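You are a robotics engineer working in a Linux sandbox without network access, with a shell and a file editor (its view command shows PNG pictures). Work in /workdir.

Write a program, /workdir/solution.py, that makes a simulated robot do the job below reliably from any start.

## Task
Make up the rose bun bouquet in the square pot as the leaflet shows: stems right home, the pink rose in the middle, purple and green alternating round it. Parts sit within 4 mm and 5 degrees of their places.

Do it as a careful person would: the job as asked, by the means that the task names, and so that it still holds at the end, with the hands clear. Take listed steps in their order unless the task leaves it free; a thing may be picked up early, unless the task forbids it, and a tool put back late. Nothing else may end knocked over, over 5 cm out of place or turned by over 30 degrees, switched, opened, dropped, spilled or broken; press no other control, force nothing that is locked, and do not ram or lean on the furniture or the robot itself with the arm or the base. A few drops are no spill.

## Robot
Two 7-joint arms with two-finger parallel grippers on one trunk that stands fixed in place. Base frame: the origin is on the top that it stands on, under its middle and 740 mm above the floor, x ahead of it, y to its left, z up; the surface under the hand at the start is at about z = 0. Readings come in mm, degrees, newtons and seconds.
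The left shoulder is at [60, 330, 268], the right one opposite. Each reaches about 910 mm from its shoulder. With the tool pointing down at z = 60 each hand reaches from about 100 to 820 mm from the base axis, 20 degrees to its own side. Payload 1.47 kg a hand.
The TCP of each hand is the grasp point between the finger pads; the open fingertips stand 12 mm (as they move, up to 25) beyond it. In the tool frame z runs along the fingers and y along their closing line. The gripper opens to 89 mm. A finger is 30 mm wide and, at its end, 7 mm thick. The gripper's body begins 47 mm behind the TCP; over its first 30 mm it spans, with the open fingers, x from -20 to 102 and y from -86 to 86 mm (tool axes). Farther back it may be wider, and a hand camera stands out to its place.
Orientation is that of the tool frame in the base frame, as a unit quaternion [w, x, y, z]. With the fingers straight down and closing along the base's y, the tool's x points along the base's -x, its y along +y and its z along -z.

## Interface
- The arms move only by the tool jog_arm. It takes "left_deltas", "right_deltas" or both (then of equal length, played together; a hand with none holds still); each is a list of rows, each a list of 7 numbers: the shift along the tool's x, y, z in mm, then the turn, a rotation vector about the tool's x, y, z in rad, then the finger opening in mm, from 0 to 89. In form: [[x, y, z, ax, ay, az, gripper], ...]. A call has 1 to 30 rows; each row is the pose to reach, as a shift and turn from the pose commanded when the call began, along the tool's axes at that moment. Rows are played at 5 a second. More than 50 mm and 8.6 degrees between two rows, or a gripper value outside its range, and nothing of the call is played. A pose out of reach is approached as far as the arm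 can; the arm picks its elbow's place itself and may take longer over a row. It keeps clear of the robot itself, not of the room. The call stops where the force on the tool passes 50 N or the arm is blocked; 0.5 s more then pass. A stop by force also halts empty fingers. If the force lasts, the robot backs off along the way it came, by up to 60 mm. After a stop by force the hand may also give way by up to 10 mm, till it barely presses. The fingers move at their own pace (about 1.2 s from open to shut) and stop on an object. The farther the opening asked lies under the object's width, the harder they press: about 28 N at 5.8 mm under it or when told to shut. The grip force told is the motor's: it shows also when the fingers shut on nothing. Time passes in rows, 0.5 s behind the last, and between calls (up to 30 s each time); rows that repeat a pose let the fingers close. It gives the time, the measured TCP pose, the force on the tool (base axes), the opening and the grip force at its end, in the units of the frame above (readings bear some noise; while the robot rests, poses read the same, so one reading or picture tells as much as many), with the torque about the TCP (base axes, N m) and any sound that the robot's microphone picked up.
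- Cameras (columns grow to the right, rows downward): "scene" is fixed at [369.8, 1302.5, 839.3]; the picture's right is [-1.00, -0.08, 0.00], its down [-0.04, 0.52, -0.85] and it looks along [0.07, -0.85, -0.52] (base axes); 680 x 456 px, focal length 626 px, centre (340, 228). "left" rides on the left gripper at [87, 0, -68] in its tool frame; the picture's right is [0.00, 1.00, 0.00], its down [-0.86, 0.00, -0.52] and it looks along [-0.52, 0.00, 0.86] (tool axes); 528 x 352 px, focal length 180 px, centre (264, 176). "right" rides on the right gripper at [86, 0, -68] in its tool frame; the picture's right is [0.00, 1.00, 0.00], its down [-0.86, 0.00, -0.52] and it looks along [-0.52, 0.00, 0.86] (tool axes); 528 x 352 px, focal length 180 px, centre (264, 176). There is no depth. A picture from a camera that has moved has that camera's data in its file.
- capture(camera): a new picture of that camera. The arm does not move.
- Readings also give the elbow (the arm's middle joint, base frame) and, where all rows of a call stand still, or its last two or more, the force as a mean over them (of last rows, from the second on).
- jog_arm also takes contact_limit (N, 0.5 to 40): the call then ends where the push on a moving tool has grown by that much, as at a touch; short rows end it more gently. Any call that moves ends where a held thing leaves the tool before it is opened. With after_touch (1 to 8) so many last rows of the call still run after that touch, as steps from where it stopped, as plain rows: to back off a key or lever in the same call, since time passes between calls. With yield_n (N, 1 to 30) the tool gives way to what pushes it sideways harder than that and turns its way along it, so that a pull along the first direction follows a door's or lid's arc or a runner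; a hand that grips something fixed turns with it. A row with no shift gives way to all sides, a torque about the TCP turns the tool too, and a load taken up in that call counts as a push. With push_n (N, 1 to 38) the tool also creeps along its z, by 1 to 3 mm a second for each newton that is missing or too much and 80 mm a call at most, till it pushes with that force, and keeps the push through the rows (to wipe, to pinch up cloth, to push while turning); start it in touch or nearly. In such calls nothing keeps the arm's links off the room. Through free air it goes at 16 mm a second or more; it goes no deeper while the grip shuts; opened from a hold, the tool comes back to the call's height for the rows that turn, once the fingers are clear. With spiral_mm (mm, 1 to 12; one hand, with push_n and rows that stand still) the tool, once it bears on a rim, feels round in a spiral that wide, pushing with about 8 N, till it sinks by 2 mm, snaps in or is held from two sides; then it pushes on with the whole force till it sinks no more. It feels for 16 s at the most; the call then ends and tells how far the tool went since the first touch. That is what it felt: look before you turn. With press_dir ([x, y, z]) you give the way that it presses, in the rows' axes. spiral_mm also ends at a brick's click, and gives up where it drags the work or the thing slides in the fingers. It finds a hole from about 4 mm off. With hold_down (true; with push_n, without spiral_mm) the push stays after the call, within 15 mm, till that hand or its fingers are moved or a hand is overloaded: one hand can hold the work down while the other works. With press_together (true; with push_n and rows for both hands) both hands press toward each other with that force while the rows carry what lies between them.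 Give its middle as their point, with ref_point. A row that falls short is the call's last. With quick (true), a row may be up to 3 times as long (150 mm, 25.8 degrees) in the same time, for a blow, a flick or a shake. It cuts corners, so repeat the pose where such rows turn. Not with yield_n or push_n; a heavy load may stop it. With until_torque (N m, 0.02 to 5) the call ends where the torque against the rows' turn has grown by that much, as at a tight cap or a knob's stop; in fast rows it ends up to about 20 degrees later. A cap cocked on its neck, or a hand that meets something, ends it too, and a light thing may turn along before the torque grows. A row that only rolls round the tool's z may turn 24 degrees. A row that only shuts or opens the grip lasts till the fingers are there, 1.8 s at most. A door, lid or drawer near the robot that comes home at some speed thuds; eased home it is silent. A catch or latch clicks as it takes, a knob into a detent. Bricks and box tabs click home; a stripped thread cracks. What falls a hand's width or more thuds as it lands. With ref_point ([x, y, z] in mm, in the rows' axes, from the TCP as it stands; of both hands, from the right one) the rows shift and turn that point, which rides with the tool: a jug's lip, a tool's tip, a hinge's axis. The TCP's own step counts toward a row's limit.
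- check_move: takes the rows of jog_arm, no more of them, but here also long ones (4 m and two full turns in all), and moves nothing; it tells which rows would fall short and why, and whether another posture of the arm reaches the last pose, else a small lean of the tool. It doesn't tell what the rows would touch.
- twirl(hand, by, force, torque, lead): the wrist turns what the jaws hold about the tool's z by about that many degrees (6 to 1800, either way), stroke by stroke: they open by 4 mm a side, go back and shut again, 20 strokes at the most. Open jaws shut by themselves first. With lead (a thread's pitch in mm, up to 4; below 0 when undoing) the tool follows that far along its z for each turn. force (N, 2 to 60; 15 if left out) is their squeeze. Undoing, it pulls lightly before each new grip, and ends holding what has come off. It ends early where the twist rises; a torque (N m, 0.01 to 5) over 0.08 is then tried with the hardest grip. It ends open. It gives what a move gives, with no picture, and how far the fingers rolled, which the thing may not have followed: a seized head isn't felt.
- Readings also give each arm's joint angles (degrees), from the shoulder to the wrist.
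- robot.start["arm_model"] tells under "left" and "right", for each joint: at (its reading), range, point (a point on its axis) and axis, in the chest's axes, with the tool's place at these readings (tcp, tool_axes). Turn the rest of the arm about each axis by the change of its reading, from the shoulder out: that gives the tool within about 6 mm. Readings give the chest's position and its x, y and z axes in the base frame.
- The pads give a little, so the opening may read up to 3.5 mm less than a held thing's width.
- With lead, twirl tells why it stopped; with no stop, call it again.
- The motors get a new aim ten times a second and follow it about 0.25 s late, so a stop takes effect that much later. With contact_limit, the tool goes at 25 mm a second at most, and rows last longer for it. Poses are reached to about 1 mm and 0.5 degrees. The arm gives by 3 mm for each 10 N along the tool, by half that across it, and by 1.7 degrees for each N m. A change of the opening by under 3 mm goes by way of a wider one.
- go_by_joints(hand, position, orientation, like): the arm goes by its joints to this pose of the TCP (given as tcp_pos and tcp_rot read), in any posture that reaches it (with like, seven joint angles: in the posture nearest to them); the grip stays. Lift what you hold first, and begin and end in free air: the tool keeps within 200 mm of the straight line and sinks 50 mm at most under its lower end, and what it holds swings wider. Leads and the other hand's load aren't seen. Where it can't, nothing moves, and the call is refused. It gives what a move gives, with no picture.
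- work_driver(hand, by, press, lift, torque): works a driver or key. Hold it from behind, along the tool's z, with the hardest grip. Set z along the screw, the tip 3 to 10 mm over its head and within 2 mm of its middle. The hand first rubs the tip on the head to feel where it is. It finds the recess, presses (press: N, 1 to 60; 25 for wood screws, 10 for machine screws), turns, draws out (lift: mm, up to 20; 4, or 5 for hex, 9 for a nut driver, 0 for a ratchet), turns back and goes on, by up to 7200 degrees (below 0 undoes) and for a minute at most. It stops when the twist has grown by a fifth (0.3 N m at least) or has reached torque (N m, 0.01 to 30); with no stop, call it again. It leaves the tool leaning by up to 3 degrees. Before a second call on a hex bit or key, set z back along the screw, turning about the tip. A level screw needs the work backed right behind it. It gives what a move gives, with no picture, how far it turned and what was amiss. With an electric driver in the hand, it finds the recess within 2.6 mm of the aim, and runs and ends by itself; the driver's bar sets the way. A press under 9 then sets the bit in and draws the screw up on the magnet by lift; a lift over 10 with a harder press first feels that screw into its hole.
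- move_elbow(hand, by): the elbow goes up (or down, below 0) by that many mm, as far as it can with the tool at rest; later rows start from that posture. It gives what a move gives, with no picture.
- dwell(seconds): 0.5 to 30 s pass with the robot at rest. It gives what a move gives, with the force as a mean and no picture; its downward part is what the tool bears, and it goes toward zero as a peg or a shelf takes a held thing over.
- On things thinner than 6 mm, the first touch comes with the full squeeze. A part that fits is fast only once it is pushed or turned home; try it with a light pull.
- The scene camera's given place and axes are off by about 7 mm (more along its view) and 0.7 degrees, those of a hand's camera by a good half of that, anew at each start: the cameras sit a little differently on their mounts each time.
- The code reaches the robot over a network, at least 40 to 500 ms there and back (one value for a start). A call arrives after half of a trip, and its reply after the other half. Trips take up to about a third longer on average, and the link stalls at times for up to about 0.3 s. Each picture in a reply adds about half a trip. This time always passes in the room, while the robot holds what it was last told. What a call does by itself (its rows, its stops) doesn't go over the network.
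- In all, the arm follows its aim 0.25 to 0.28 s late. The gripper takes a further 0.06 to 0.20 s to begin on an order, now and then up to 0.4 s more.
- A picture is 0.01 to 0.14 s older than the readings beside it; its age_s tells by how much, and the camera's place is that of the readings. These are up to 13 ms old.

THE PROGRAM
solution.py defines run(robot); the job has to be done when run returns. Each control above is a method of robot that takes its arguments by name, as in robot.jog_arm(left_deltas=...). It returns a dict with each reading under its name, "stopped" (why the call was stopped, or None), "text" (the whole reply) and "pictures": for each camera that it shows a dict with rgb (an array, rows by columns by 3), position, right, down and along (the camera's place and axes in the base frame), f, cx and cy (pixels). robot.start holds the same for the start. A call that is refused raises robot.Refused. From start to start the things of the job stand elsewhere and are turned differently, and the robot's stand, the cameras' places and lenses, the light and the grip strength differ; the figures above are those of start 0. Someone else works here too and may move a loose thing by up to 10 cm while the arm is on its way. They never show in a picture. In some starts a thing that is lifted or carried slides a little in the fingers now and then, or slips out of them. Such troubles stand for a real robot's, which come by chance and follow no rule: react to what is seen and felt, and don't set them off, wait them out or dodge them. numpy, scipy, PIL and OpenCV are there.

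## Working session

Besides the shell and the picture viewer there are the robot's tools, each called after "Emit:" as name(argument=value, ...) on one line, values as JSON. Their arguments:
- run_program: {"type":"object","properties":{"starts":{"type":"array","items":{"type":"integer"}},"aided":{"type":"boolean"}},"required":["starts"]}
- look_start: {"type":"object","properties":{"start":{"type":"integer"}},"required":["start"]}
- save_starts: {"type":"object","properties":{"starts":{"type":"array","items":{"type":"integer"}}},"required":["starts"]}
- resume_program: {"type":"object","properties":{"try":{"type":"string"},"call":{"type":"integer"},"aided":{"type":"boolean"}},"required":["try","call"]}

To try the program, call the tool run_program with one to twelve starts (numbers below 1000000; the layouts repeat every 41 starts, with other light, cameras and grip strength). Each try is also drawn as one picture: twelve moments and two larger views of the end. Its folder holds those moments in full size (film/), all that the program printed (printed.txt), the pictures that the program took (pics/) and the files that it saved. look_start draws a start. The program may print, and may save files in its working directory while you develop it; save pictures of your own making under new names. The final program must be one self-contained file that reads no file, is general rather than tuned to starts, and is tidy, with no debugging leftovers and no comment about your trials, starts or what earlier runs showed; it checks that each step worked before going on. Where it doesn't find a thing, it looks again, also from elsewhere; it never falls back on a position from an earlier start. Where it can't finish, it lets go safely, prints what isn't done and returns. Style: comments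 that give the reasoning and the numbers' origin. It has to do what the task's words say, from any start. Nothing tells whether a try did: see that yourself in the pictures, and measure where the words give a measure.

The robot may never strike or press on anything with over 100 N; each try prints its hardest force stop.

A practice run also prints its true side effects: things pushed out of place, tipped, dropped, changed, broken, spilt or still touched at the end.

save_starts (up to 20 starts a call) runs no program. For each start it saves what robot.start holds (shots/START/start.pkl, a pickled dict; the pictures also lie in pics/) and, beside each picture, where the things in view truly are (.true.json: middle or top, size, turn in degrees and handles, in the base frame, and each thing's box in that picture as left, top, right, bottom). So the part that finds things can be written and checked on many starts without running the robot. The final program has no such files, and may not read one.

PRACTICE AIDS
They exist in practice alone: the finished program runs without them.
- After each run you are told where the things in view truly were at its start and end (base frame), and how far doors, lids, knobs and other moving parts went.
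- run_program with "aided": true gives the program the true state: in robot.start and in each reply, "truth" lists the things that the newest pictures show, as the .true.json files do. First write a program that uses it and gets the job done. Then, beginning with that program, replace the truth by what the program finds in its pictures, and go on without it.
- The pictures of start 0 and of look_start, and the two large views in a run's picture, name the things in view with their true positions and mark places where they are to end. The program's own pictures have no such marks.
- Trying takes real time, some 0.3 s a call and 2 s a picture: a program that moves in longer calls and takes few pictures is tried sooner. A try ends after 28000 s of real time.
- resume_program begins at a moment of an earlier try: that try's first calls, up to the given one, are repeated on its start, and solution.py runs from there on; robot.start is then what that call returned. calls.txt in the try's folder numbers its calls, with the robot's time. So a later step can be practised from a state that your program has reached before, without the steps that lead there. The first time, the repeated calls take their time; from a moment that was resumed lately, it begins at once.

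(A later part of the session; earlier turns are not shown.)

```bash
cd /workdir; cat src/d_arm.py src/e_view.py
```

```text
# ------------------------------------------------------------------ the robot's body
# Sizes come from the data sheet and from pictures of one arm taken by the other.

OPEN = 89.0
MOST_LEAN = 50 * DEG  # further back than this, go_by_joints swings the elbow aside of its own accord
CAMERA = pose([86.5, 0, -67.5],
              Rotation.from_matrix(np.array([[0, 1, 0], [-0.856, 0, -0.517],
                                             [-0.517, 0, 0.856]]).T).as_matrix())

# The mast between the arms: foot, plate, leaning pole, head.
MAST = [Cylinder(pose(), 0, 75, 55), Box(pose([-20, 0, 85]), (95, 34, 20)),
        rod([-5, 0, 100], [-150, 0, 720], 24), Box(pose([-110, 0, 820]), (130, 90, 130))]
MAST_BALLS = np.vstack([chain([0, 0, 35], [0, 0, 60], 2, 55), chain([50, 0, 88], [-90, 0, 88], 5, 32),
                        chain([-5, 0, 100], [-150, 0, 720], 20, 26)])

# Balls on the left arm's links 1 to 6 with all joints at zero, from its foot; the right arm is
# its mirror image.
LINK_BALLS = [
    [(0, -10, 268, 62)],
    [(0, -82, 268, 56), (0, -85, 330, 50), (0, -72, 392, 54), (0, -8, 405, 58)],
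    [(3, 0, 470, 54), (30, 0, 525, 56), (52, -10, 561, 58)],
    [(52, 75, 561, 56), (20, 75, 615, 52), (-15, 62, 660, 54), (-25, 0, 675, 58)],
    [(-25, 0, 745, 52), (-25, 30, 800, 48), (-25, 62, 850, 44), (-25, 62, 904, 50)],
    [(-25, 0, 904, 52), (-65, 0, 893, 50), (-101, 0, 890, 52), (-101, 0, 945, 45)]]


def hand_balls(width):
    """The gripper at this opening, in its tool frame."""
    tip, inner = finger_tip(width), width / 2
    joint = np.array([inner + 10, tip - 46])
    knee = np.array([np.interp(width, [0, 50, OPEN], [46, 67, 80]),
                     np.interp(width, [0, 50, OPEN], [-42, -52, -67])])
    side = [(x, inner + 3.6, tip - back, 3.8) for x in (-12, -4, 4, 12)
            for back in (3.5, 11, 19, 27, 35)]
    side += [(x, inner + 7, tip, 0) for x in (-15, 15)] + [(x, inner, tip, 0) for x in (-15, 15)]
    side += [(x, inner + 9, tip - back, 5.5) for x in (-4, 4) for back in (16, 26, 36)]
    side += [(x, *joint, 10) for x in (-7, 7)] + [(0, *knee, 11), (0, *(joint + knee) / 2, 11)]
    side += [(x, y, -63, 18) for x in (-7, 18) for y in (12, 37)]
    side += [(2, 23, -90, 34), (0, 18, -125, 39), (0, 42, -163, 13)]
    middle = [(0, 0, -165, 42), (-44, 0, -90, 22), (-44, 0, -110, 22),
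              (94, 0, -82, 22), (70, 0, -101, 12), (50, 0, -114, 12)]
    return np.vstack([side, np.multiply(side, [1, -1, 1, 1]), middle])


class Arm:
    """Kinematics of one arm from the model in robot.start; all methods take stacks."""

    def __init__(self, start, hand):
        model, chest = start["arm_model"][hand], np.array(start["chest position"], float)
        self.low, self.high = np.radians(model["range"]).T
        self.points, self.axes = np.array(model["point"]) + chest, unit(model["axis"])
        self.tool = pose(model["tcp"] + chest,
                         Rotation.from_matrix(np.transpose(model["tool_axes"])).as_matrix())
        # Restate the model with all joints at zero, where LINK_BALLS are given.
        links = self.links(-np.radians([model["at"]]))[0]
        self.points = np.array([carry(T, p) for T, p in zip(links, self.points)])
        self.axes = np.array([T[:3, :3] @ a for T, a in zip(links, self.axes)])
        self.tool = links[6] @ self.tool
        self.foot = self.points[0] * [1, 1, 0]
        self.link_balls = [np.multiply(b, [1, np.sign(self.foot[1]), 1, 1]) + np.r_[self.foot, 0]
                           for b in LINK_BALLS]
        self.column = [Cylinder(pose(self.foot), 0, 250, 52), Cylinder(pose(self.foot), 0, 22, 68),
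                       Box(pose(self.foot + [-75, 0, 35]), (35, 35, 35))]
        self.column_balls = chain(self.foot + 20 * UP, self.foot + 230 * UP, 7, 52)
        # A table of elbow-up postures gives the numerical solver its first guesses.
        rng = np.random.default_rng(0)
        q = rng.uniform(self.low + 0.15, self.high - 0.15, (80000, 7))
        q[:, 1], q[:, 2] = rng.uniform(-1.3, 1.6, len(q)), rng.normal(0, 0.3, len(q))
        T = np.concatenate([self.forward(batch) for batch in np.split(q, 40)])
        useful = (T[:, 2, 3] > -50) & (T[:, 2, 3] < 600) & (T[:, 2, 2] < 0.5)
        self.guesses, self.guess_tree = q[useful], cKDTree(self.key(T[useful]))

    @staticmethod
    def key(T):
        return np.c_[T[:, :3, 3] - 200 * T[:, :3, 2], 200 * T[:, :3, 2], 120 * T[:, :3, 0]]

    def links(self, q):
        """(n, 7, 4, 4): how each link has moved from the model's posture."""
        T, out = np.eye(4), []
        for i, (axis, point) in enumerate(zip(self.axes, self.points)):
            K = np.cross(np.eye(3), axis)
            s, c = np.sin(q[:, i, None, None]), np.cos(q[:, i, None, None])
            R = np.eye(3) + s * K + (1 - c) * (K @ K)
            T = T @ pose(point - R @ point, R)
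            out.append(T)
        return np.stack(out, 1)

    def forward(self, q):
        return self.links(np.atleast_2d(q))[:, 6] @ self.tool

    def track(self, T, q, rounds=12):
        """Postures near q that reach the poses T, and which of them do."""
        q = np.array(q, float)
        live = np.arange(len(q))
        error = np.zeros(len(q))
        for k in range(rounds + 1):
            links = self.links(q[live])
            now = links[:, 6] @ self.tool
            # 300 mm of shift weigh as much as a radian of turn.
            e = np.c_[(T[live, :3, 3] - now[:, :3, 3]) / 300,
                      turn_of(T[live, :3, :3] @ now[:, :3, :3].swapaxes(1, 2))]
            error[live] = np.linalg.norm(e, axis=1)
            go_on = error[live] > 5e-4
            if k == rounds or not go_on.any():
                break
            live, links, now, e = live[go_on], links[go_on], now[go_on], e[go_on]
            axes = (links[..., :3, :3] @ self.axes[..., None])[..., 0]
            points = (links[..., :3, :3] @ self.points[..., None])[..., 0] + links[..., :3, 3]
            Jt = np.concatenate([np.cross(axes, now[:, None, :3, 3] - points) / 300, axes], 2)
            # A joint near its limit is left to rest; the spare seventh joint takes over.
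            ease = np.clip(self.margins(q[live]) / 0.3, 0.05, 1)[..., None]
            step = (ease * Jt @ np.linalg.solve(Jt.swapaxes(1, 2) @ (ease * Jt) + 0.001 * np.eye(6),
                                                e[..., None]))[..., 0]
            step *= np.minimum(1, 0.5 / np.abs(step).max(1))[:, None]
            q[live] = np.clip(q[live] + step, self.low + 0.07, self.high - 0.07)
        return q, error < 2e-3

    def margins(self, q):
        return np.minimum(q - self.low, self.high - q)

    def postures(self, T, tries=3):
        """Postures that reach the poses T: (index of the pose, posture) for each one found."""
        index = np.repeat(np.arange(len(T)), tries)
        if not len(T):
            return index, np.zeros((0, 7))
        nearest = self.guess_tree.query(self.key(T), tries)[1].ravel()
        q, ok = self.track(T[index], self.guesses[nearest], 18)
        return index[ok], q[ok]

    def in_reach(self, T):
        """A cheap test: the wrist's axis lies 247 mm behind the TCP, within 725 of the shoulder."""
        return dist(T[:, :3, 3] - 247 * T[:, :3, 2], self.points[0]) < 724

    def awkwardness(self, q):
        """Cost of a posture: turned or leant back, elbow aside, a joint near its limit, arm stretched, wrist flipped."""
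        tight = np.maximum(0.3 - self.margins(q), 0)
        return (5 * np.maximum(np.abs(q[:, 0]) - 1.6, 0) + 2 * np.maximum(np.abs(q[:, 2]) - 0.3, 0)
                + 20 * np.maximum(-q[:, 1] - 0.85 * MOST_LEAN, 0) + 8 * tight.sum(1)
                + 3 * np.maximum(0.9 - q[:, 3], 0) + 3 * np.clip(0.45 - q[:, 5], 0, 0.8))

    def balls(self, q):
        """(n, m, 4) balls of the links, from the shoulder out."""
        links = self.links(np.atleast_2d(q))
        return np.concatenate([carry_balls(links[:, i], b)
                               for i, b in enumerate(self.link_balls)], 1)

    def own_clearance(self, links, hand):
        """Of the hand (balls) and the forearm from this arm's own column and upper arm."""
        hand = hand[:, hand[0, :, 3] > 9]
        outer = np.concatenate([links[:, 12:], hand], 1)
        gaps = (np.linalg.norm(hand[:, :, None, :3] - links[:, None, :8, :3], axis=3)
                - hand[:, :, None, 3] - links[:, None, :8, 3])
        return np.minimum(clearance(outer, self.column), gaps.min((1, 2)))


# ------------------------------------------------------------------ pictures

def ramp(x, zero, one):
    return np.clip((x - zero) / (one - zero), 0, 1)


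# Colours are told by a = ln(red / green) and b = ln(blue / green), which shading leaves alone.
# With the wood balanced to WOOD, white lies at (0.04, -0.11), the stems' green at (-0.57, -0.62),
# the green roses at (-0.15, -1.5), pink at (0.56, 0.02) and purple at (0.32, 0.42).
WOOD = np.array([0.27, -0.50])
LIKENESS = {
    "wood": lambda a, b, g: ramp(a - b, 0.38, 0.52) * ramp(a, 0.04, 0.12) * ramp(b, -0.14, -0.24)
    * ramp(g, 25, 40),
    "stem": lambda a, b, g: ramp(a, -0.05, -0.25) * ramp(b - 1.1 * a, -0.85, -0.55),
    "green": lambda a, b, g: ramp(b - 1.1 * a, -0.55, -0.9) * ramp(a, 0.12, 0.0),
    "pink": lambda a, b, g: ramp(a, 0.25, 0.42) * ramp(b, -0.3, -0.15) * ramp(a - b, 0.15, 0.32),
    "purple": lambda a, b, g: ramp(b, 0.05, 0.22) * ramp(a - b, 0.32, 0.15) * ramp(a, 0.03, 0.13),
    # In the shade, white takes on some of the wood's colour.
    "white": lambda a, b, g: ramp(a - b, 0.7, 0.35) * ramp(a, -0.2, -0.08) * ramp(g, 15, 30),
    # A wall's fine detail stays under 0.006 of its brightness; the patterned floor has over 0.018.
    "plain": lambda a, b, g: ramp(roughness(g), 0.014, 0.008),
    "dot": lambda a, b, g: ramp(g / cv2.medianBlur(g.astype(np.uint8), 9).clip(1), 0.9, 0.6)}


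class Camera:
    """What is learnt about one camera: its colour cast and how it really sits on its mount."""

    def __init__(self, picture, tcp=None):
        a, b, g = chroma(picture["rgb"], (0, 0))
        wood = (a - b > 0.45) & (a > 0.05) & (g > 40) & (g < 200)
        self.cast = np.median([a[wood], b[wood]], axis=1) - WOOD if wood.sum() > 2000 else (0, 0)
        self.mount = np.eye(4)
        # A hand camera's told place is off by a steady few mm against the reading of the TCP.
        self.offset = np.zeros(3)
        if tcp is not None:
            self.offset = tcp - View(picture, self).tool[:3, 3]


def chroma(rgb, cast):
    r, g, b = cv2.split(cv2.GaussianBlur(rgb.astype(np.float32), (0, 0), 0.6) + 4)
    return np.log(r / g) - float(cast[0]), np.log(b / g) - float(cast[1]), g


def roughness(g):
    detail = np.abs(np.log(g / cv2.GaussianBlur(g, (0, 0), 2.5)))
    return cv2.medianBlur(np.minimum(1000 * detail, 255).astype(np.uint8), 21) / np.float32(1000)


def sample(image, uv, how=cv2.INTER_LINEAR):
    """The image's values at pixel places uv (..., 2); zero outside it."""
    flat = np.clip(uv.reshape(-1, 2), -1e4, 1e4)
    rows = np.zeros((len(flat) // 256 + 1, 256, 2), np.float32)
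    rows.reshape(-1, 2)[:len(flat)] = flat
    values = cv2.remap(image, rows, None, how)
    return values.reshape((-1,) + image.shape[2:])[:len(flat)].reshape(uv.shape[:-1] + image.shape[2:])


def hand_outline(width):
    """Convex pieces of the gripper that its own camera sees, in the tool frame."""
    def block(x, y, z):
        return np.array(np.meshgrid(x, y, z)).reshape(3, -1).T

    tip, inner = finger_tip(width), width / 2
    side = [block((-16, 16), (inner, inner + 7), (tip - 42, tip)),
            block((-10, 10), (inner, inner + 14), (tip - 42, tip - 11)),
            np.vstack([block((-16, 16), (inner + 2, inner + 19), (tip - 38,)),
                       block((-16, 16), (0.6 * inner - 8, inner + 55), (-55,))])]
    return side + [p * [1, -1, 1] for p in side] + [block((-24, 36), (-55, 55), (-75, -46))]


class View:
    """One picture with its camera.

    gripper: convex pieces of the hand that carries the camera, and of its load, in the tool frame.
    body: balls of the rest of the robot that may be in the way.
    """

    def __init__(self, picture, camera, gripper=(), body=()):
        axes = np.column_stack([picture["right"], picture["down"], picture["along"]])
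        self.told = pose(picture["position"] + camera.offset, Rotation.from_matrix(axes).as_matrix())
        self.tool = self.told @ inverse(CAMERA)
        self.picture, self.rgb = picture, picture["rgb"]
        self.camera, self.gripper, self.body = camera, gripper, body
        # Pixel centres lie on whole numbers, half a pixel off the given centre's count.
        self.f, self.centre = picture["f"], np.array([picture["cx"], picture["cy"]]) - 0.5
        self.maps, self.drawn_for = {}, None

    @property
    def T(self):
        return self.told @ self.camera.mount

    @property
    def eye(self):
        return self.T[:3, 3]

    def local(self, points):
        T = self.T
        return (points - T[:3, 3]) @ T[:3, :3]

    def project(self, points):
        p = self.local(points)
        return p[..., :2] / np.maximum(p[..., 2:], 1e-3) * self.f + self.centre

    def on_level(self, uv, z=0.0):
        """Where the rays through the pixels uv meet the level plane at height z."""
        T = self.T
        rays = np.c_[(uv - self.centre) / self.f, np.ones(len(uv))] @ T[:3, :3].T
        return T[:3, 3] + rays * (z - T[2, 3]) / np.minimum(rays[:, 2:], -1e-3)

    def like(self, colour):
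        """0 to 1 for each pixel: how much it looks like that colour."""
        if colour not in self.maps:
            self.maps[colour] = np.uint8(255 * LIKENESS[colour](*chroma(self.rgb, self.camera.cast)))
        return self.maps[colour] / np.float32(255)

    def sight(self):
        """For each pixel, how far one sees before the robot is in the way; 0 on the own gripper."""
        if self.drawn_for is not self.camera.mount:
            far = np.full(self.rgb.shape[:2], 5000, np.float32)
            for ball in sorted(self.body, key=lambda ball: -dist(ball[:3], self.eye)):
                rim = carry(pose(ball[:3], frame(ball[:3] - self.eye)), ring(1.05 * ball[3], 0, 12))
                if self.local(rim)[:, 2].max() > 20:
                    fill(far, self.project(rim), dist(ball[:3], self.eye))
            for piece in self.gripper:
                fill(far, self.project(carry(self.tool, piece)), 0)
            self.far = cv2.erode(far, np.ones((5, 5), np.uint8), borderValue=0)
            self.drawn_for = self.camera.mount
        return self.far

    def sees(self, points):
        """Which points are in the picture and not behind the robot."""
        return sample(self.sight(), self.project(points), cv2.INTER_NEAREST) > dist(points, self.eye)


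def fill(image, uv, value):
    hull = cv2.convexHull(np.clip(uv * 8, -2e5, 2e5).astype(np.int32))
    cv2.fillConvexPoly(image, hull, value, shift=3)


def table_matches(views, cell=1.5):
    """Pixel pairs (view, uv, view, uv) that show the same spot of the table's grain.

    The pictures are laid flat on the table first, so that their patches look alike.
    """
    eyes = np.array([v.eye for v in views])
    low = eyes[:, :2].min(0) - 400
    size = tuple(((eyes[:, :2].max(0) + 400 - low) / cell).astype(int).tolist())

    def on_top(uv):
        return np.c_[low + cell * uv, np.zeros(len(uv))]

    flat = []
    for v in views:
        foot, radius = (v.eye[:2] - low) / cell, 1.37 * v.eye[2] / cell  # out to 54 degrees from the plumb line
        spots = foot + ring(50, 0, 4)[:, :2] + 100 * v.T[:2, 2]
        warp = cv2.getPerspectiveTransform(np.float32(v.project(on_top(spots))), np.float32(spots))
        grey = cv2.warpPerspective(np.log(v.rgb[..., 1] + np.float32(8)), warp, size, flags=cv2.INTER_CUBIC)
        grain = cv2.GaussianBlur(grey, (0, 0), 1) - cv2.GaussianBlur(grey, (0, 0), 5)
        wood = np.uint8((v.like("wood") > 0.3) & (v.sight() > 4000))
        wood = cv2.warpPerspective(wood, warp, size, flags=cv2.INTER_NEAREST)
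        wood &= cv2.circle(0 * wood, foot.astype(int).tolist(), int(radius), 1, -1)
        flat.append((np.uint8(np.clip(128 + 500 * grain, 0, 255)), cv2.erode(wood, np.ones((25, 25), np.uint8))))
    pairs = []
    for i, (image, wood) in enumerate(flat):
        for j, (other, other_wood) in enumerate(flat[:i]):
            if not (wood & other_wood).any():
                continue
            a = cv2.goodFeaturesToTrack(image, 120, 0.05, 12, mask=wood & other_wood, blockSize=15)
            if a is None:
                continue
            b, found, unlike = cv2.calcOpticalFlowPyrLK(image, other, a, None, winSize=(25, 25),
                                                        maxLevel=2)
            good = (found[:, 0] == 1) & (unlike[:, 0] < 16)
            if good.sum() >= 4:
                a, b = on_top(a[good, 0]), on_top(b[good, 0])
                pairs.append((views[i], views[i].project(a), views[j], views[j].project(b)))
    return pairs


def calibrate(views):
    """Find how the hand cameras sit on their mounts: the table's grain must agree in all views.

    Returns the number of spots that agree within 0.6 mm for each camera.
    """
    cameras = list(dict.fromkeys(v.camera for v in views))
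    x = np.concatenate([np.r_[c.mount[:3, 3], 300 * turn_of(c.mount[:3, :3])] for c in cameras])

    def misfit(x):
        for camera, m in zip(cameras, x.reshape(-1, 6)):
            camera.mount = pose(m[:3], turn(m[3:] / 300))
        # The last terms hold weakly to the told place, which is good to some 4 mm.
        return np.concatenate([(v.on_level(a) - w.on_level(b))[:, :2].ravel()
                               for v, a, w, b in pairs] + [x / 20])

    for scale in (2.0, 0.4):
        pairs = table_matches(views)
        x = least_squares(misfit, x, loss="cauchy", f_scale=scale, max_nfev=25).x
        misfit(x)
    return {c: sum((dist(v.on_level(a), w.on_level(b)) < 0.6).sum()
                   for v, a, w, b in pairs if c in (v.camera, w.camera)) for c in cameras}


# ------------------------------------------------------------------ fitting a shape to pictures

def outline(view, pieces, alike, blockers):
    """Points on the outline of a union of convex pieces: places, pixels and outward normals.

    Left out are points against other pieces of the same colour (alike), and those behind the
    robot or behind one of the solids (blockers).
    """
    painted = np.zeros(view.rgb.shape[:2], np.uint8)
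    found = [(np.zeros((0, 3)), np.zeros((0, 2)), np.zeros((0, 2)))]
    for i, piece in enumerate(pieces + alike):
        if view.local(piece)[:, 2].min() < 15:
            continue
        uv = view.project(piece)
        fill(painted, uv, 1)
        if i >= len(pieces) or np.ptp(uv, axis=0).max() > 1500:
            continue
        order = cv2.convexHull(uv.astype(np.float32), returnPoints=False)[:, 0]
        following = np.roll(order, -1)
        sides = uv[following] - uv[order]
        lengths = np.linalg.norm(sides, axis=1)
        at = np.arange(1.0, lengths.sum(), 2.0)
        k = np.searchsorted(np.cumsum(lengths), at)
        back = ((np.cumsum(lengths)[k] - at) / lengths[k])[:, None]
        places = back * piece[order[k]] + (1 - back) * piece[following[k]]
        found.append((places, view.project(places), unit(sides[k, ::-1] * [1, -1])))
    places, uv, normals = (np.concatenate(column) for column in zip(*found))
    keep = view.sees(places)
    for out in (2, 3.5):
        keep &= sample(painted, uv + out * normals, cv2.INTER_NEAREST) == 0
    places, uv, normals = places[keep], uv[keep], normals[keep]
    steps = np.geomspace(2, 130, 14)[:, None]
    rays = places[:, None] + steps * unit(view.eye - places)[:, None]
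    keep = clearance(np.dstack([rays, np.zeros(rays.shape[:2])]), blockers, 1) > 0
    return places[keep], uv[keep], normals[keep]


def find_edges(view, colour, uv, normals, reach):
    """How far out along each normal (pixels) the colour ends, and whether it clearly does."""
    steps = np.arange(-reach - 4, reach + 4.01, 0.5)
    lines = uv[:, None] + steps[:, None] * normals[:, None]
    like = sample(view.like(colour), lines)
    drop = ndimage.correlate1d(like, [1, 1, 1, 0, 0, 0, -1, -1, -1], axis=1, mode="nearest") / 3
    best = 8 + (drop - 0.25 * np.abs(steps) / (reach + 1))[:, 8:-8].argmax(1)
    rows = np.arange(len(uv))[:, None]
    clear = (drop[rows[:, 0], best] > 0.35) & (sample(view.sight(), lines)[rows[:, 0], best + 2] > 0)
    # Likeness is not linear in a blurred edge; the steepest change of the raw colour is.
    # Brightness counts less than hue there, since the wood's grain is mostly brightness.
    rgb = sample(view.rgb.astype(np.float32), lines)
    rgb -= 0.6 * rgb.mean(2, keepdims=True)
    change = rgb[rows[:, 0], best + 4] - rgb[rows[:, 0], best - 2]
    slope = np.gradient((rgb * change[:, None]).sum(2), axis=1)
    peak = best - 2 + slope[rows, best[:, None] + np.arange(-2, 4)].argmax(1)
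    window = peak[:, None] + np.arange(-2, 3)
    weight = np.maximum(slope[rows, window] - 0.4 * slope[rows, peak[:, None]], 1e-9)
    return (weight * steps[window]).sum(1) / weight.sum(1), clear


# A fitted pose, how many points of the outline are in sight, and the share of them that lie on an edge.
Fit = namedtuple("Fit", "T seen share")


def fit(views, part, slack, axes, reaches, alike=(), blockers=()):
    """Move the part till its outline lies on its colour's edges in all the views.

    slack: how far its middle may be expected to shift (mm) and turn, along the given axes.
    reaches: how many pixels to search for the edges, round by round.
    """
    prior = T = pose(part.centre, axes)
    within = inverse(T) @ part.T
    stiffness = np.diag(1 / np.square(slack))
    for reach in reaches:
        rows, gaps, strays, total = [], [], [], 0
        pieces = [carry(T @ within, piece) for piece in part.shape]
        for view in views:
            places, uv, normals = outline(view, pieces, list(alike), blockers)
            total += len(uv)
            if not len(uv):
                continue
            stray = part.roughness * view.f / dist(view.eye, T[:3, 3])  # in pixels
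            gap, clear = find_edges(view, part.colour, uv, normals, reach + round(stray))
            p, n = view.local(places[clear]), normals[clear]
            pull = np.c_[n, -(n * p[:, :2]).sum(1) / p[:, 2]] * view.f / p[:, 2:]
            pull = pull @ view.T[:3, :3].T @ T[:3, :3]
            rows.append(np.c_[pull, np.cross(carry(inverse(T), places[clear]), pull)])
            gaps.append(gap[clear])
            strays.append(np.full(clear.sum(), stray))
        if sum(map(len, gaps)) < 8:
            return Fit(part.T, total, 0.0)
        J, gap, stray = map(np.concatenate, (rows, gaps, strays))
        off = inverse(T) @ prior
        off = np.r_[off[:3, 3], turn_of(off[:3, :3])]
        step = np.zeros(6)
        for scale in np.geomspace(reach, max(reach / 4, 0.5), 5):
            # Neighbouring points err alike, so it takes several to count as one reading.
            weight = 1 / (1 + ((gap - J @ step) / (scale + 3 * stray)) ** 2) ** 2 / (2 + 4 * stray ** 2)
            step = np.linalg.solve(J.T * weight @ J + stiffness,
                                   J.T @ (weight * gap) + stiffness @ off)
        T = T @ pose(step[:3], turn(step[3:]))
    return Fit(T @ within, total, (np.abs(gap - J @ step) < 1.2 + stray).sum() / total)
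```

```bash
cd /workdir; cat src/f_find.py src/g_stock.py
```

```text
# ------------------------------------------------------------------ finding the table

FLOOR_DEPTH = 740.0


def batches(count, size):
    """Slices that keep the arrays of a large computation small."""
    return [slice(start, start + size) for start in range(0, count, size)]


def plan_grid(low, high, cell, z=0.0):
    """Points of a level grid, rows along y and columns along x."""
    return np.dstack(np.meshgrid(np.arange(low[0], high[0], cell), np.arange(low[1], high[1], cell), z))


def votes(views, colours, points, blur=0.0, without=()):
    """For each point, its mean likeness to the colours in the views that see it.

    Near views count more. Also tells how many views see each point.
    without: convex pieces whose colour is left out.
    """
    flat = points.reshape(-1, 3)
    total = np.zeros((len(flat), len(colours)), np.float32)
    weights, seen = np.zeros((2, len(flat)), np.float32)
    for view in views:
        like = np.dstack([view.like(colour) for colour in colours])
        for piece in without:
            if view.local(piece)[:, 2].min() > 15:
                fill(like, view.project(piece), 0)
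        like = cv2.GaussianBlur(like, (0, 0), blur).reshape(like.shape) if blur else like
        for batch in batches(len(flat), 30000):
            uv, far = view.project(flat[batch]), dist(flat[batch], view.eye)
            sees = sample(view.sight(), uv, cv2.INTER_NEAREST) > far
            weight = sees * np.minimum(1, (550 / far) ** 2)
            total[batch] += weight[:, None] * sample(like, uv)
            weights[batch] += weight
            seen[batch] += sees
    return [values.reshape(points.shape[:-1]) for values in (*total.T / np.maximum(weights, 1e-6), seen)]


def find_table(views, feet):
    """The table's corners, and a wall along each edge where something plain is seen instead of the floor."""
    grid = plan_grid((-900, -1400), (1600, 1400), 8)
    wood, seen = votes(views, ["wood"], grid)
    labels, _ = ndimage.label(ndimage.binary_opening((wood > 0.5) & (seen >= 2), iterations=2))
    sizes = np.bincount(labels.ravel())
    # Things on the table may cut its picture in pieces; each large piece belongs to it.
    top = (labels > 0) & (sizes[labels] > 0.1 * sizes[1:].max(initial=0))
    if top.sum() < 2000:
        raise Trouble("the table is not to be seen")
    corners = np.c_[cv2.boxPoints(cv2.minAreaRect(grid[top][:, :2].astype(np.float32))), np.zeros(4)]
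    walls = []
    for a, b in zip(corners, np.roll(corners, -1, 0)):
        out = unit((a + b) / 2 - corners.mean(0))
        beyond = np.linspace(a, b, 60)[3:-3, None] + np.arange(40, 300, 20)[:, None] * out
        plain, beside = [], []
        for view in views:
            seen = beyond[view.sees(beyond)]
            plain += list(sample(view.like("plain"), view.project(seen)))
            # The rays that tell most are those that would reach the floor close beside this edge.
            floor = seen + (seen - view.eye) * FLOOR_DEPTH / view.eye[2] - (a + b) / 2
            beside += list((np.abs(floor @ unit(b - a)) < dist(a, b) / 2 + 200) & (floor @ out < 1300))
        plain = np.compress(beside, plain) if sum(beside) >= 50 else plain
        if len(plain) < 50 or np.mean(plain) > 0.06:
            # A wall cannot stand within the 155 mm that a shoulder sweeps.
            walls.append(Convex([-out], [-max(out @ a - 10, (feet @ out).max() + 155)]))
    return corners, walls


def on_table(corners, points, margin):
    sides = unit(corners[[1, 3]] - corners[0])
    half = dist(corners[[1, 3]], corners[0]) / 2
    return (np.abs((points - corners.mean(0)) @ sides.T) < half - margin).all(-1)


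# ------------------------------------------------------------------ finding things on it

def oblong(half_x, half_y, x0=0.0, y0=0.0):
    return lambda x, y: (np.abs(x - x0) < half_x) & (np.abs(y - y0) < half_y)


def border(half_x, half_y, width):
    return lambda x, y: oblong(half_x + width, half_y + width)(x, y) & ~oblong(half_x, half_y)(x, y)


def filled(colour, z, half_x, half_y, weight, width=16):
    return [(colour, z, oblong(half_x, half_y), weight), (colour, z, border(half_x, half_y, width), -weight)]


# How the rectangular things look from above: (colour, height, area, weight of its mean likeness).
POT_LOOK = (filled("wood", 80, 50, 50, -1) + [("white", 80, oblong(50, 50), 0.5),
                                              ("purple", 42, border(42, 42, 10), 2)])
BOARD_LOOK = filled("wood", 8, *BOARD_HALF[:2], -1) + [("white", 8, oblong(*BOARD_HALF[:2]), 0.5)]


def leaflet_edges(z):
    """At this height, the wood is seen past the card's sides, but not through it."""
    y = z * np.tan(LEAFLET_LEAN) - LEAFLET_HALF[1]
    return [("wood", z, oblong(9, 4, side * (LEAFLET_HALF[0] + out), y), weight)
            for side in (-1, 1) for out, weight in ((9, 0.3), (-9, -0.6))]


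LEAFLET_LOOK = ([("wood", 0, oblong(*LEAFLET_HALF[:2]), -2), ("wood", 0, oblong(210, 10, 0, -106), 1)]
                + [area for z in (20, 70, 120, 170) for area in leaflet_edges(z)])


def locate(views, look, low, high, cell, angles, corners):
    """Where, between low and high, a thing with that look fits best."""
    maps = {}
    for colour, z, _, _ in look:
        if (colour, z) not in maps:
            grid = plan_grid(low - 240, high + 240, cell, z)
            like, seen = votes(views, [colour], grid)
            # What is unseen or off the table speaks neither for a thing nor against it.
            known = (seen > 1) & on_table(corners, grid, 0)
            maps[colour, z] = np.where(known, like, 0.5 * (colour == "wood")).astype(np.float32)
    half = cell * (235 // cell)
    offsets = plan_grid((-half, -half), (half + 1, half + 1), cell)
    inside = ((grid >= low) & (grid <= high))[..., :2].all(2)
    best = (None, -np.inf)
    for angle in angles:
        x, y, _ = np.moveaxis(offsets @ turn(angle * UP), 2, 0)
        kernels = dict.fromkeys(maps, 0)
        for colour, z, area, weight in look:
            kernels[colour, z] += weight * area(x, y) / max(area(x, y).sum(), 1)
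        score = np.where(inside, sum(cv2.filter2D(maps[key], -1, kernels[key]) for key in maps), -9)
        if score.max() > best[1]:
            best = pose(grid.reshape(-1, 3)[score.argmax()] * [1, 1, 0], turn(angle * UP)), score.max()
    return best[0]


def find_rectangle(views, look, symmetry, corners):
    """Search the whole table coarsely, then finely round the best place."""
    T = locate(views, look, corners.min(0), corners.max(0), 6, np.radians(range(0, symmetry, 4)), corners)
    angles = np.arctan2(T[1, 0], T[0, 0]) + np.radians(np.arange(-15, 16))
    return locate(views, look, T[:3, 3] - 60, T[:3, 3] + 60, 2, angles, corners)


def find_rack(views, corners):
    """It is of the table's wood; what gives it away is the row of four dark holes in its top."""
    cell = 2
    grid = plan_grid(corners.min(0), corners.max(0), cell, 2 * RACK_HALF[2])
    dark, seen = votes(views, ["dot"], grid)
    dark *= (seen > 1) & on_table(corners, grid, 0)
    # Unlike a dark line, a hole (8 mm wide) is darker than all that lies 10 mm from it.
    around = np.abs(np.hypot(*np.mgrid[-5:6, -5:6]) - 5) < 0.6
    spot = dark - ndimage.maximum_filter(dark, footprint=around)
    peaks = spot == ndimage.maximum_filter(spot, 7)
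    holes = grid[peaks][np.argsort(-spot[peaks])[:100]] * [1, 1, 0]
    # Each of the darkest spots is tried as an inner hole, with the row running any way.
    T = (pose(holes)[:, None] @ spins(0.5) @ pose([RACK_PITCH / 2, 0, 0])).reshape(-1, 4, 4)
    row = carry(T, np.outer(np.arange(-1.5, 2) * RACK_PITCH, [1, 0, 0]))
    depth = sample(ndimage.uniform_filter(ndimage.maximum_filter(spot, 3), 3).astype(np.float32), (row - grid[0, 0])[..., :2] / cell)
    return T[np.sqrt(depth.clip(0)).sum(1).argmax()]


ROSE_COLOURS = ("green", "purple", "pink")
COLOURS = ("stem",) + ROSE_COLOURS


def colour_cells(views, colours, corners, without=()):
    """The cells of a 10 mm grid over the table, and how full each is of each colour."""
    grid = plan_grid(corners.min(0), corners.max(0), 10)
    cells = np.float32(grid + np.arange(10, 330, 10)[:, None, None, None] * UP)
    inside = np.broadcast_to(on_table(corners, grid, 0), cells.shape[:3])
    volumes = np.zeros((len(colours) + 1,) + inside.shape, np.float32)
    volumes[:, inside] = votes(views, colours, cells[inside], without=without)
    return cells, ndimage.uniform_filter(volumes[:-1] * (volumes[-1] >= 3), (1, 2, 3, 3))


def blobs(cells, volume):
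    """Where a colour is densest. First come those that stand alone, unlike the leaves of a plant."""
    peaks = (volume == ndimage.maximum_filter(volume, 5)) & (volume > 0.55)
    alone = volume - ndimage.uniform_filter(volume, 11, mode="nearest")
    return cells[peaks][np.argsort(-alone[peaks])]


def directions(n):
    """n directions spread evenly over the sphere."""
    z = np.linspace(1, -1, n)
    return heading(np.arange(n) * np.pi * (3 - 5 ** 0.5)) * np.sqrt(1 - z ** 2)[:, None] + np.outer(z, UP)


def densest(views, colour, near):
    """The middle of the blob of that colour near a point."""
    steps = np.arange(-28, 29, 4.0)
    cube = near + np.stack(np.meshgrid(steps, steps, steps), -1)
    weight = votes(views, [colour], cube)[0] ** 4 * (dist(cube, near) < 29) * (cube[..., 2] > 0) + 1e-9
    return (cube * weight[..., None]).sum((0, 1, 2)) / weight.sum()


def stalk_guesses(views, blob, rim):
    """Likely poses of a stem or holder that has its cup near the blob.

    Its cup and rod must lie on green, and the air round the rod must not.
    """
    low = np.r_[blob[:2] - rim - 20, 0]
    cells = np.moveaxis(np.mgrid[:rim / 2 + 10, :rim / 2 + 10, :(blob[2] + rim) / 4 + 5], 0, -1) * 4 + low
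    volume = votes(views, ["stem"], cells, 0.7)[0]
    cup = np.vstack([ring(22, 4, 10), ring(16, -5, 5)])
    stalk = np.outer(np.linspace(-28, 22 - rim, 10), UP)
    points = np.vstack([cup, stalk, ring(16, -45, 6), ring(16, -75, 6)])
    weights = np.repeat([1.5 / len(cup), 1 / len(stalk), -0.05], [len(cup), len(stalk), 12])
    shifts = np.mgrid[-4:5, -4:5, -4:5].reshape(3, -1).T * 5.0
    at = blob + shifts[np.linalg.norm(shifts, axis=1) < 21]
    # The ways to rest: the axis, and between which heights the lower end then is. It stands (on the
    # table or in the rack), stands on its cup, lies, or leans on something.
    ways = [(UP[None], -5, 50), (-UP[None], rim - 5, rim + 13), (spins(3)[:, :3, :3] @ Stem.rests[0][:3, 2], -1, 7),
            (directions(1000), -4, 10), (directions(600), 10, 50)]
    guesses = []
    for axes, lowest, highest in ways:
        end = at[:, None, 2] - (rim - 9) * axes[:, 2]
        k, n = np.nonzero((end > lowest) & (end < highest))
        turned, score = points @ frame(axes).swapaxes(1, 2), np.zeros(len(k))
        for batch in batches(len(k), 3000):
            index = np.rint((at[k[batch], None] + turned[n[batch]] - low) / 4).astype(int)
            score[batch] = volume[tuple(index.clip(0, np.subtract(volume.shape, 1)).T)].T @ weights
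        if score.max(initial=0) > 1:
            guesses.append(pose(at[k[score.argmax()]], frame(axes[n[score.argmax()]])) @ pose((9 - rim) * UP))
    return guesses


def turned_by_leaves(views, T):
    """The holder's pose, turned about its axis so that its leaves lie on green."""
    turned = T @ spins(3)[:30]
    return turned[votes(views, ["stem"], carry(turned, Holder.leaf_points))[0].mean(1).argmax()]


def clutter(cells):
    """Obstacles from heaps of green cells (the plant, the ball of twine), each down to the table."""
    columns, column = np.unique(cells[:, :2], axis=0, return_inverse=True)
    tree = cKDTree(columns)
    count, heap = connected_components(tree.sparse_distance_matrix(tree, 25))
    heap = heap[column.ravel()]
    solids = []
    for points in (cells[heap == k] for k in range(count) if (heap == k).sum() >= 10):
        points = np.unique(np.vstack([points * (1, 1, share) for share in np.linspace(0, 1, 9)]) // 20, axis=0)
        # Thin outer leaves do not fill a cell, so the balls are made larger than the cells.
        solids.append(Balls(np.c_[20 * points + 10, np.full(len(points), 26)]))
    return solids


# ------------------------------------------------------------------ what is where

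# How far a part may be expected to shift and turn from where it is thought to be: along the base's
# axes if it stands in the room, along the tool's if it is held.
ANY_WAY = (6, 6, 6, 0.2, 0.2, 0.2)
SLIDING = (6, 6, 0.3, 0.005, 0.005, 0.15)
IN_FINGERS = (8, 0.7, 8, 0.05, 0.3, 0.05)
# A part that is where it is thought to be has over half its outline on edges; by chance, a third is.
GOOD_SHARE = 0.45
TABLE = Convex([UP], [0])
KIT = {"pot": 1, "holder": 1, "stem": 4, "green rose": 2, "purple rose": 2, "pink rose": 1}


def near(views, part):
    return [view for view in views if dist(view.eye, part.centre) < 800]


class Stock:
    """The things on the table, as a set of views shows them."""

    def __init__(self, views, corners, feet):
        self.corners, self.parts = corners, []
        leaflet, rack = find_rectangle(views, LEAFLET_LOOK, 360, corners), find_rack(views, corners)
        self.board = find_rectangle(views, BOARD_LOOK, 180, corners)
        self.fixtures = [leaflet_solid(leaflet, 8), Box(self.board @ pose(4 * UP), BOARD_HALF),
                         Box(rack @ pose(20 * UP), np.add(RACK_HALF, (2, 1, 0)))]
        cells, (stem_green, *rose_colours) = colour_cells(views, COLOURS, corners)
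        cups = [densest(views, "stem", p) for p in self.unexplained(blobs(cells, stem_green)[:20])]
        if not self.find_bouquet(views, cups + [densest(views, "pink", p) for p in blobs(cells, rose_colours[2])[:3]]):
            self.find_holder(views, cups)
            self.adopt(views, [Pot(find_rectangle(views, POT_LOOK, 90, corners))], SLIDING)
        self.collect(views, "stem", blobs(cells, stem_green)[:30],
                     lambda p: [Stem(T) for T in stalk_guesses(views, p, STEM_LENGTH)], 0.57)
        for colour, volume in zip(ROSE_COLOURS, rose_colours):
            self.collect(views, colour + " rose", blobs(cells, volume)[:6],
                         lambda p: [Rose(pose(densest(views, colour, p) - Rose.middle * UP), colour)], 0.8)
        known = [piece for part in self.parts for piece in part.pieces()]
        cells = cells[colour_cells(views, ["stem"], corners, known)[1][0] > 0.5]
        # What is seen from one side only is smeared along the line of sight, but nothing stands where a shoulder sweeps.
        shoulders = [Cylinder(pose(foot), 185, 450, 160) for foot in feet]
        self.fixtures += clutter(cells[gaps_at(cells, self.solids() + shoulders) > 15])

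    def named(self, name):
        return [part for part in self.parts if part.name == name]

    def missing(self):
        return [name for name, count in KIT.items() if len(self.named(name)) < count]

    @property
    def holder(self):
        return next(iter(self.named("holder")), None)

    @property
    def begun(self):
        return bool(self.holder) and self.holder.seat is not None

    def taken(self, seat):
        """The part that is fitted there (a pose in the holder's frame), or None."""
        return next((part for part in self.parts if part.seat is not None
                     and dist(part.seat[:3, 3], seat[:3, 3]) < 10), None)

    def solids(self, *but):
        return self.fixtures + [solid for part in self.parts if part not in but for solid in part.solids()]

    def over_board(self, points):
        """How far within the board's edge the points lie, seen from above."""
        return (BOARD_HALF[:2] - np.abs(carry(inverse(self.board), points)[..., :2])).min(-1)

    def fit(self, part, views, slack, axes=np.eye(3), reaches=(10, 6, 3, 2, 2), T=None, held=False):
        """Fit a part to the views, starting from where it is thought to be, or else from T."""
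        alike = [piece for other in self.parts if other is not part and other.colour == part.colour
                 for piece in other.pieces()]
        if part.roughness:
            # A rose is nearly round, and its outline says little about how it is turned.
            slack = np.minimum(slack, (9, 9, 9, 0.03, 0.03, 0.03))
        start = part if T is None else part.moved_to(T)
        return fit(views, start, slack, axes, reaches, alike, [] if held else self.solids(part))

    def best_fit(self, guesses, views, slack, reaches):
        """The guess that fits the views best, moved to its fitted pose; None if none fits well.

        The likelier guesses come first, and a later one has to be clearly better.
        """
        best, found = GOOD_SHARE, None
        for part in guesses:
            result = self.fit(part, near(views, part), slack, reaches=reaches)
            # Only what stands in the rack's holes can be partly inside it.
            sunk = clearance(carry_balls(result.T, part.balls)[None], [TABLE] + self.fixtures[1:3])[0] < -5
            if result.share > best and result.seen > 70 and not (sunk and result.T[2, 2] < 0.98):
                best, found = result.share + 0.02, part.moved_to(result.T)
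                found.share = result.share
        return found

    def adopt(self, views, guesses, slack):
        found = self.best_fit(guesses, views, slack, (4, 3, 2, 2))
        if found:
            self.parts.append(found)
        return found

    def unexplained(self, points):
        """Those of the points that belong to nothing in stock, as it grows."""
        return (p for p in points if gaps_at(p[None], self.fixtures[:1])[0] > 0 and
                gaps_at(p[None], [s for part in self.parts for s in part.solids()])[0] > 4)

    def find_holder(self, views, cups):
        """It stands on the table; failing that, it lies or leans anyhow."""
        upright = [pose([*cup[:2], 0]) for cup in cups if abs(cup[2] - HOLDER_TOP + 9) < 15]
        if not self.adopt(views, [Holder(turned_by_leaves(views, T)) for T in upright], SLIDING):
            self.adopt(views, [Holder(turned_by_leaves(views, T)) for cup in cups
                               for T in stalk_guesses(views, cup, HOLDER_TOP)], ANY_WAY)

    def find_bouquet(self, views, tops):
        """Whether the holder stands in the pot under one of these points; if so, note all that is fitted."""
        best, found = GOOD_SHARE, []
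        for top in (top for top in tops if abs(top[2] - POT_FLOOR - HOLDER_TOP) < 22):
            T = turned_by_leaves(views, pose([*top[:2], POT_FLOOR]))
            # The stems' cups, halfway between the leaves, may have been taken for leaves.
            for T in (T, T @ pose(R=turn(45 * DEG * UP))):
                self.assemble(views, T)
                result = self.fit(self.holder, near(views, self.holder), SLIDING, reaches=(4, 3, 2, 2))
                if result.share > best and result.seen > 70:
                    self.put_at(self.holder, result.T)
                    self.assemble(views, self.holder.T)
                    best, found = result.share, self.parts
        self.parts = found
        return bool(found)

    def assemble(self, views, T):
        """Take stock of a bouquet with its holder at T: which sockets have stems, and which cups roses."""
        def add(part, seat):
            self.parts.append(part)
            self.seat(part, seat)

        self.parts, rose_seats = [], [ON_TOP]
        add(Holder(T), np.eye(4))
        add(Pot(None), inverse(IN_POT))
        for seat in STEM_SEATS:
            cup = carry(T @ seat, ring(16, STEM_LENGTH - 7, 8))
            if np.sum(votes(views, COLOURS, cup)[:-1], 0).mean() > 0.8:
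                add(Stem(None), seat)
                rose_seats.append(seat @ IN_CUP)
        for seat in rose_seats:
            likeness = np.mean(votes(views, ROSE_COLOURS, carry(T @ seat, ring(8, 24, 6)))[:-1], 1)
            if likeness.max() > 0.6:
                add(Rose(None, ROSE_COLOURS[likeness.argmax()]), seat)

    def collect(self, views, name, places, guesses, sure):
        """Find the parts of that name at the places, where guesses(place) tells how one might lie.

        Some other thing of their colour may fit passably, so the search goes on till enough of them
        have a sure share, and the best are kept.
        """
        for place in self.unexplained(places):
            if sum(part.share > sure for part in self.named(name)) < KIT[name]:
                self.adopt(views, guesses(place), ANY_WAY)
        for part in sorted(self.named(name), key=lambda part: -part.share)[KIT[name]:]:
            self.parts.remove(part)

    def stands_flat(self, rose):
        """A rose's base is 36 mm across; with its middle just off the board, it leans on the edge."""
        return rose.tilt < 20 * DEG and not -24 < self.over_board(rose.centre) < 4

    def free_spots(self, part, room):
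        """Places on the table or the board with that much room round them, the roomiest first."""
        spots = plan_grid(self.corners.min(0), self.corners.max(0), 25).reshape(-1, 3)
        on_board = (self.over_board(spots) > 30) & isinstance(part, Rose)
        spots[on_board, 2] = 2 * BOARD_HALF[2]
        solids = MAST + [solid for solid in self.solids(part) if solid is not self.fixtures[1]]
        gap = np.min([gaps_at(spots + z * UP, solids, 160) for z in (20, 80)], 0)
        gap = np.where(on_board, gap, np.minimum(gap, -self.over_board(spots)))
        order = np.argsort(-gap - 200 * on_board)
        return spots[order[(gap[order] > room) & on_table(self.corners, spots[order], 100)]]

    def seat(self, part, seat):
        """Note that the part is fitted, with that pose in the holder's frame."""
        part.seat, part.T = seat, self.holder.T @ seat

    def unseat(self, part, T):
        """Note that the part is loose again, and with it whatever sits on it."""
        if isinstance(part, Holder):
            loose = self.parts
        else:
            loose = [part, self.taken(part.seat @ IN_CUP) if isinstance(part, Stem) else None]
        for other in filter(None, loose):
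            other.seat = None
        part.T = T

    def keep_off(self, part):
        """Someone has moved the part: till it is found, it may be anywhere within 100 mm."""
        height = HOLDER_TOP + 80 if part.seat is not None else carry(part.T, part.marks)[:, 2].max()
        self.fixtures.append(Cylinder(pose(part.centre * [1, 1, 0]), 0, height, 170))

    def put_at(self, part, T):
        """Note a part's pose; the holder takes along what is fitted to it."""
        part.T = T
        if isinstance(part, Stem):
            part.T = pose(T[:3, 3], frame(T[:3, 2]))
        if isinstance(part, (Pot, Holder)) and part.tilt < 2 * DEG:
            floor = POT_FLOOR * (T[2, 3] > POT_FLOOR / 2)
            if abs(T[2, 3] - floor) < 2:
                part.T = pose([*part.centre[:2], floor], frame(UP, T[:3, 0]))
        if isinstance(part, Rose) and part.seat is None and self.stands_flat(part):
            floor = 2 * BOARD_HALF[2] * (self.over_board(part.centre) > 0)
            if abs(T[2, 3] - floor) < 7:
                part.T = pose([*part.centre[:2], floor])
        if isinstance(part, Holder):
            for other in self.parts:
                if other.seat is not None:
                    self.seat(other, other.seat)
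```

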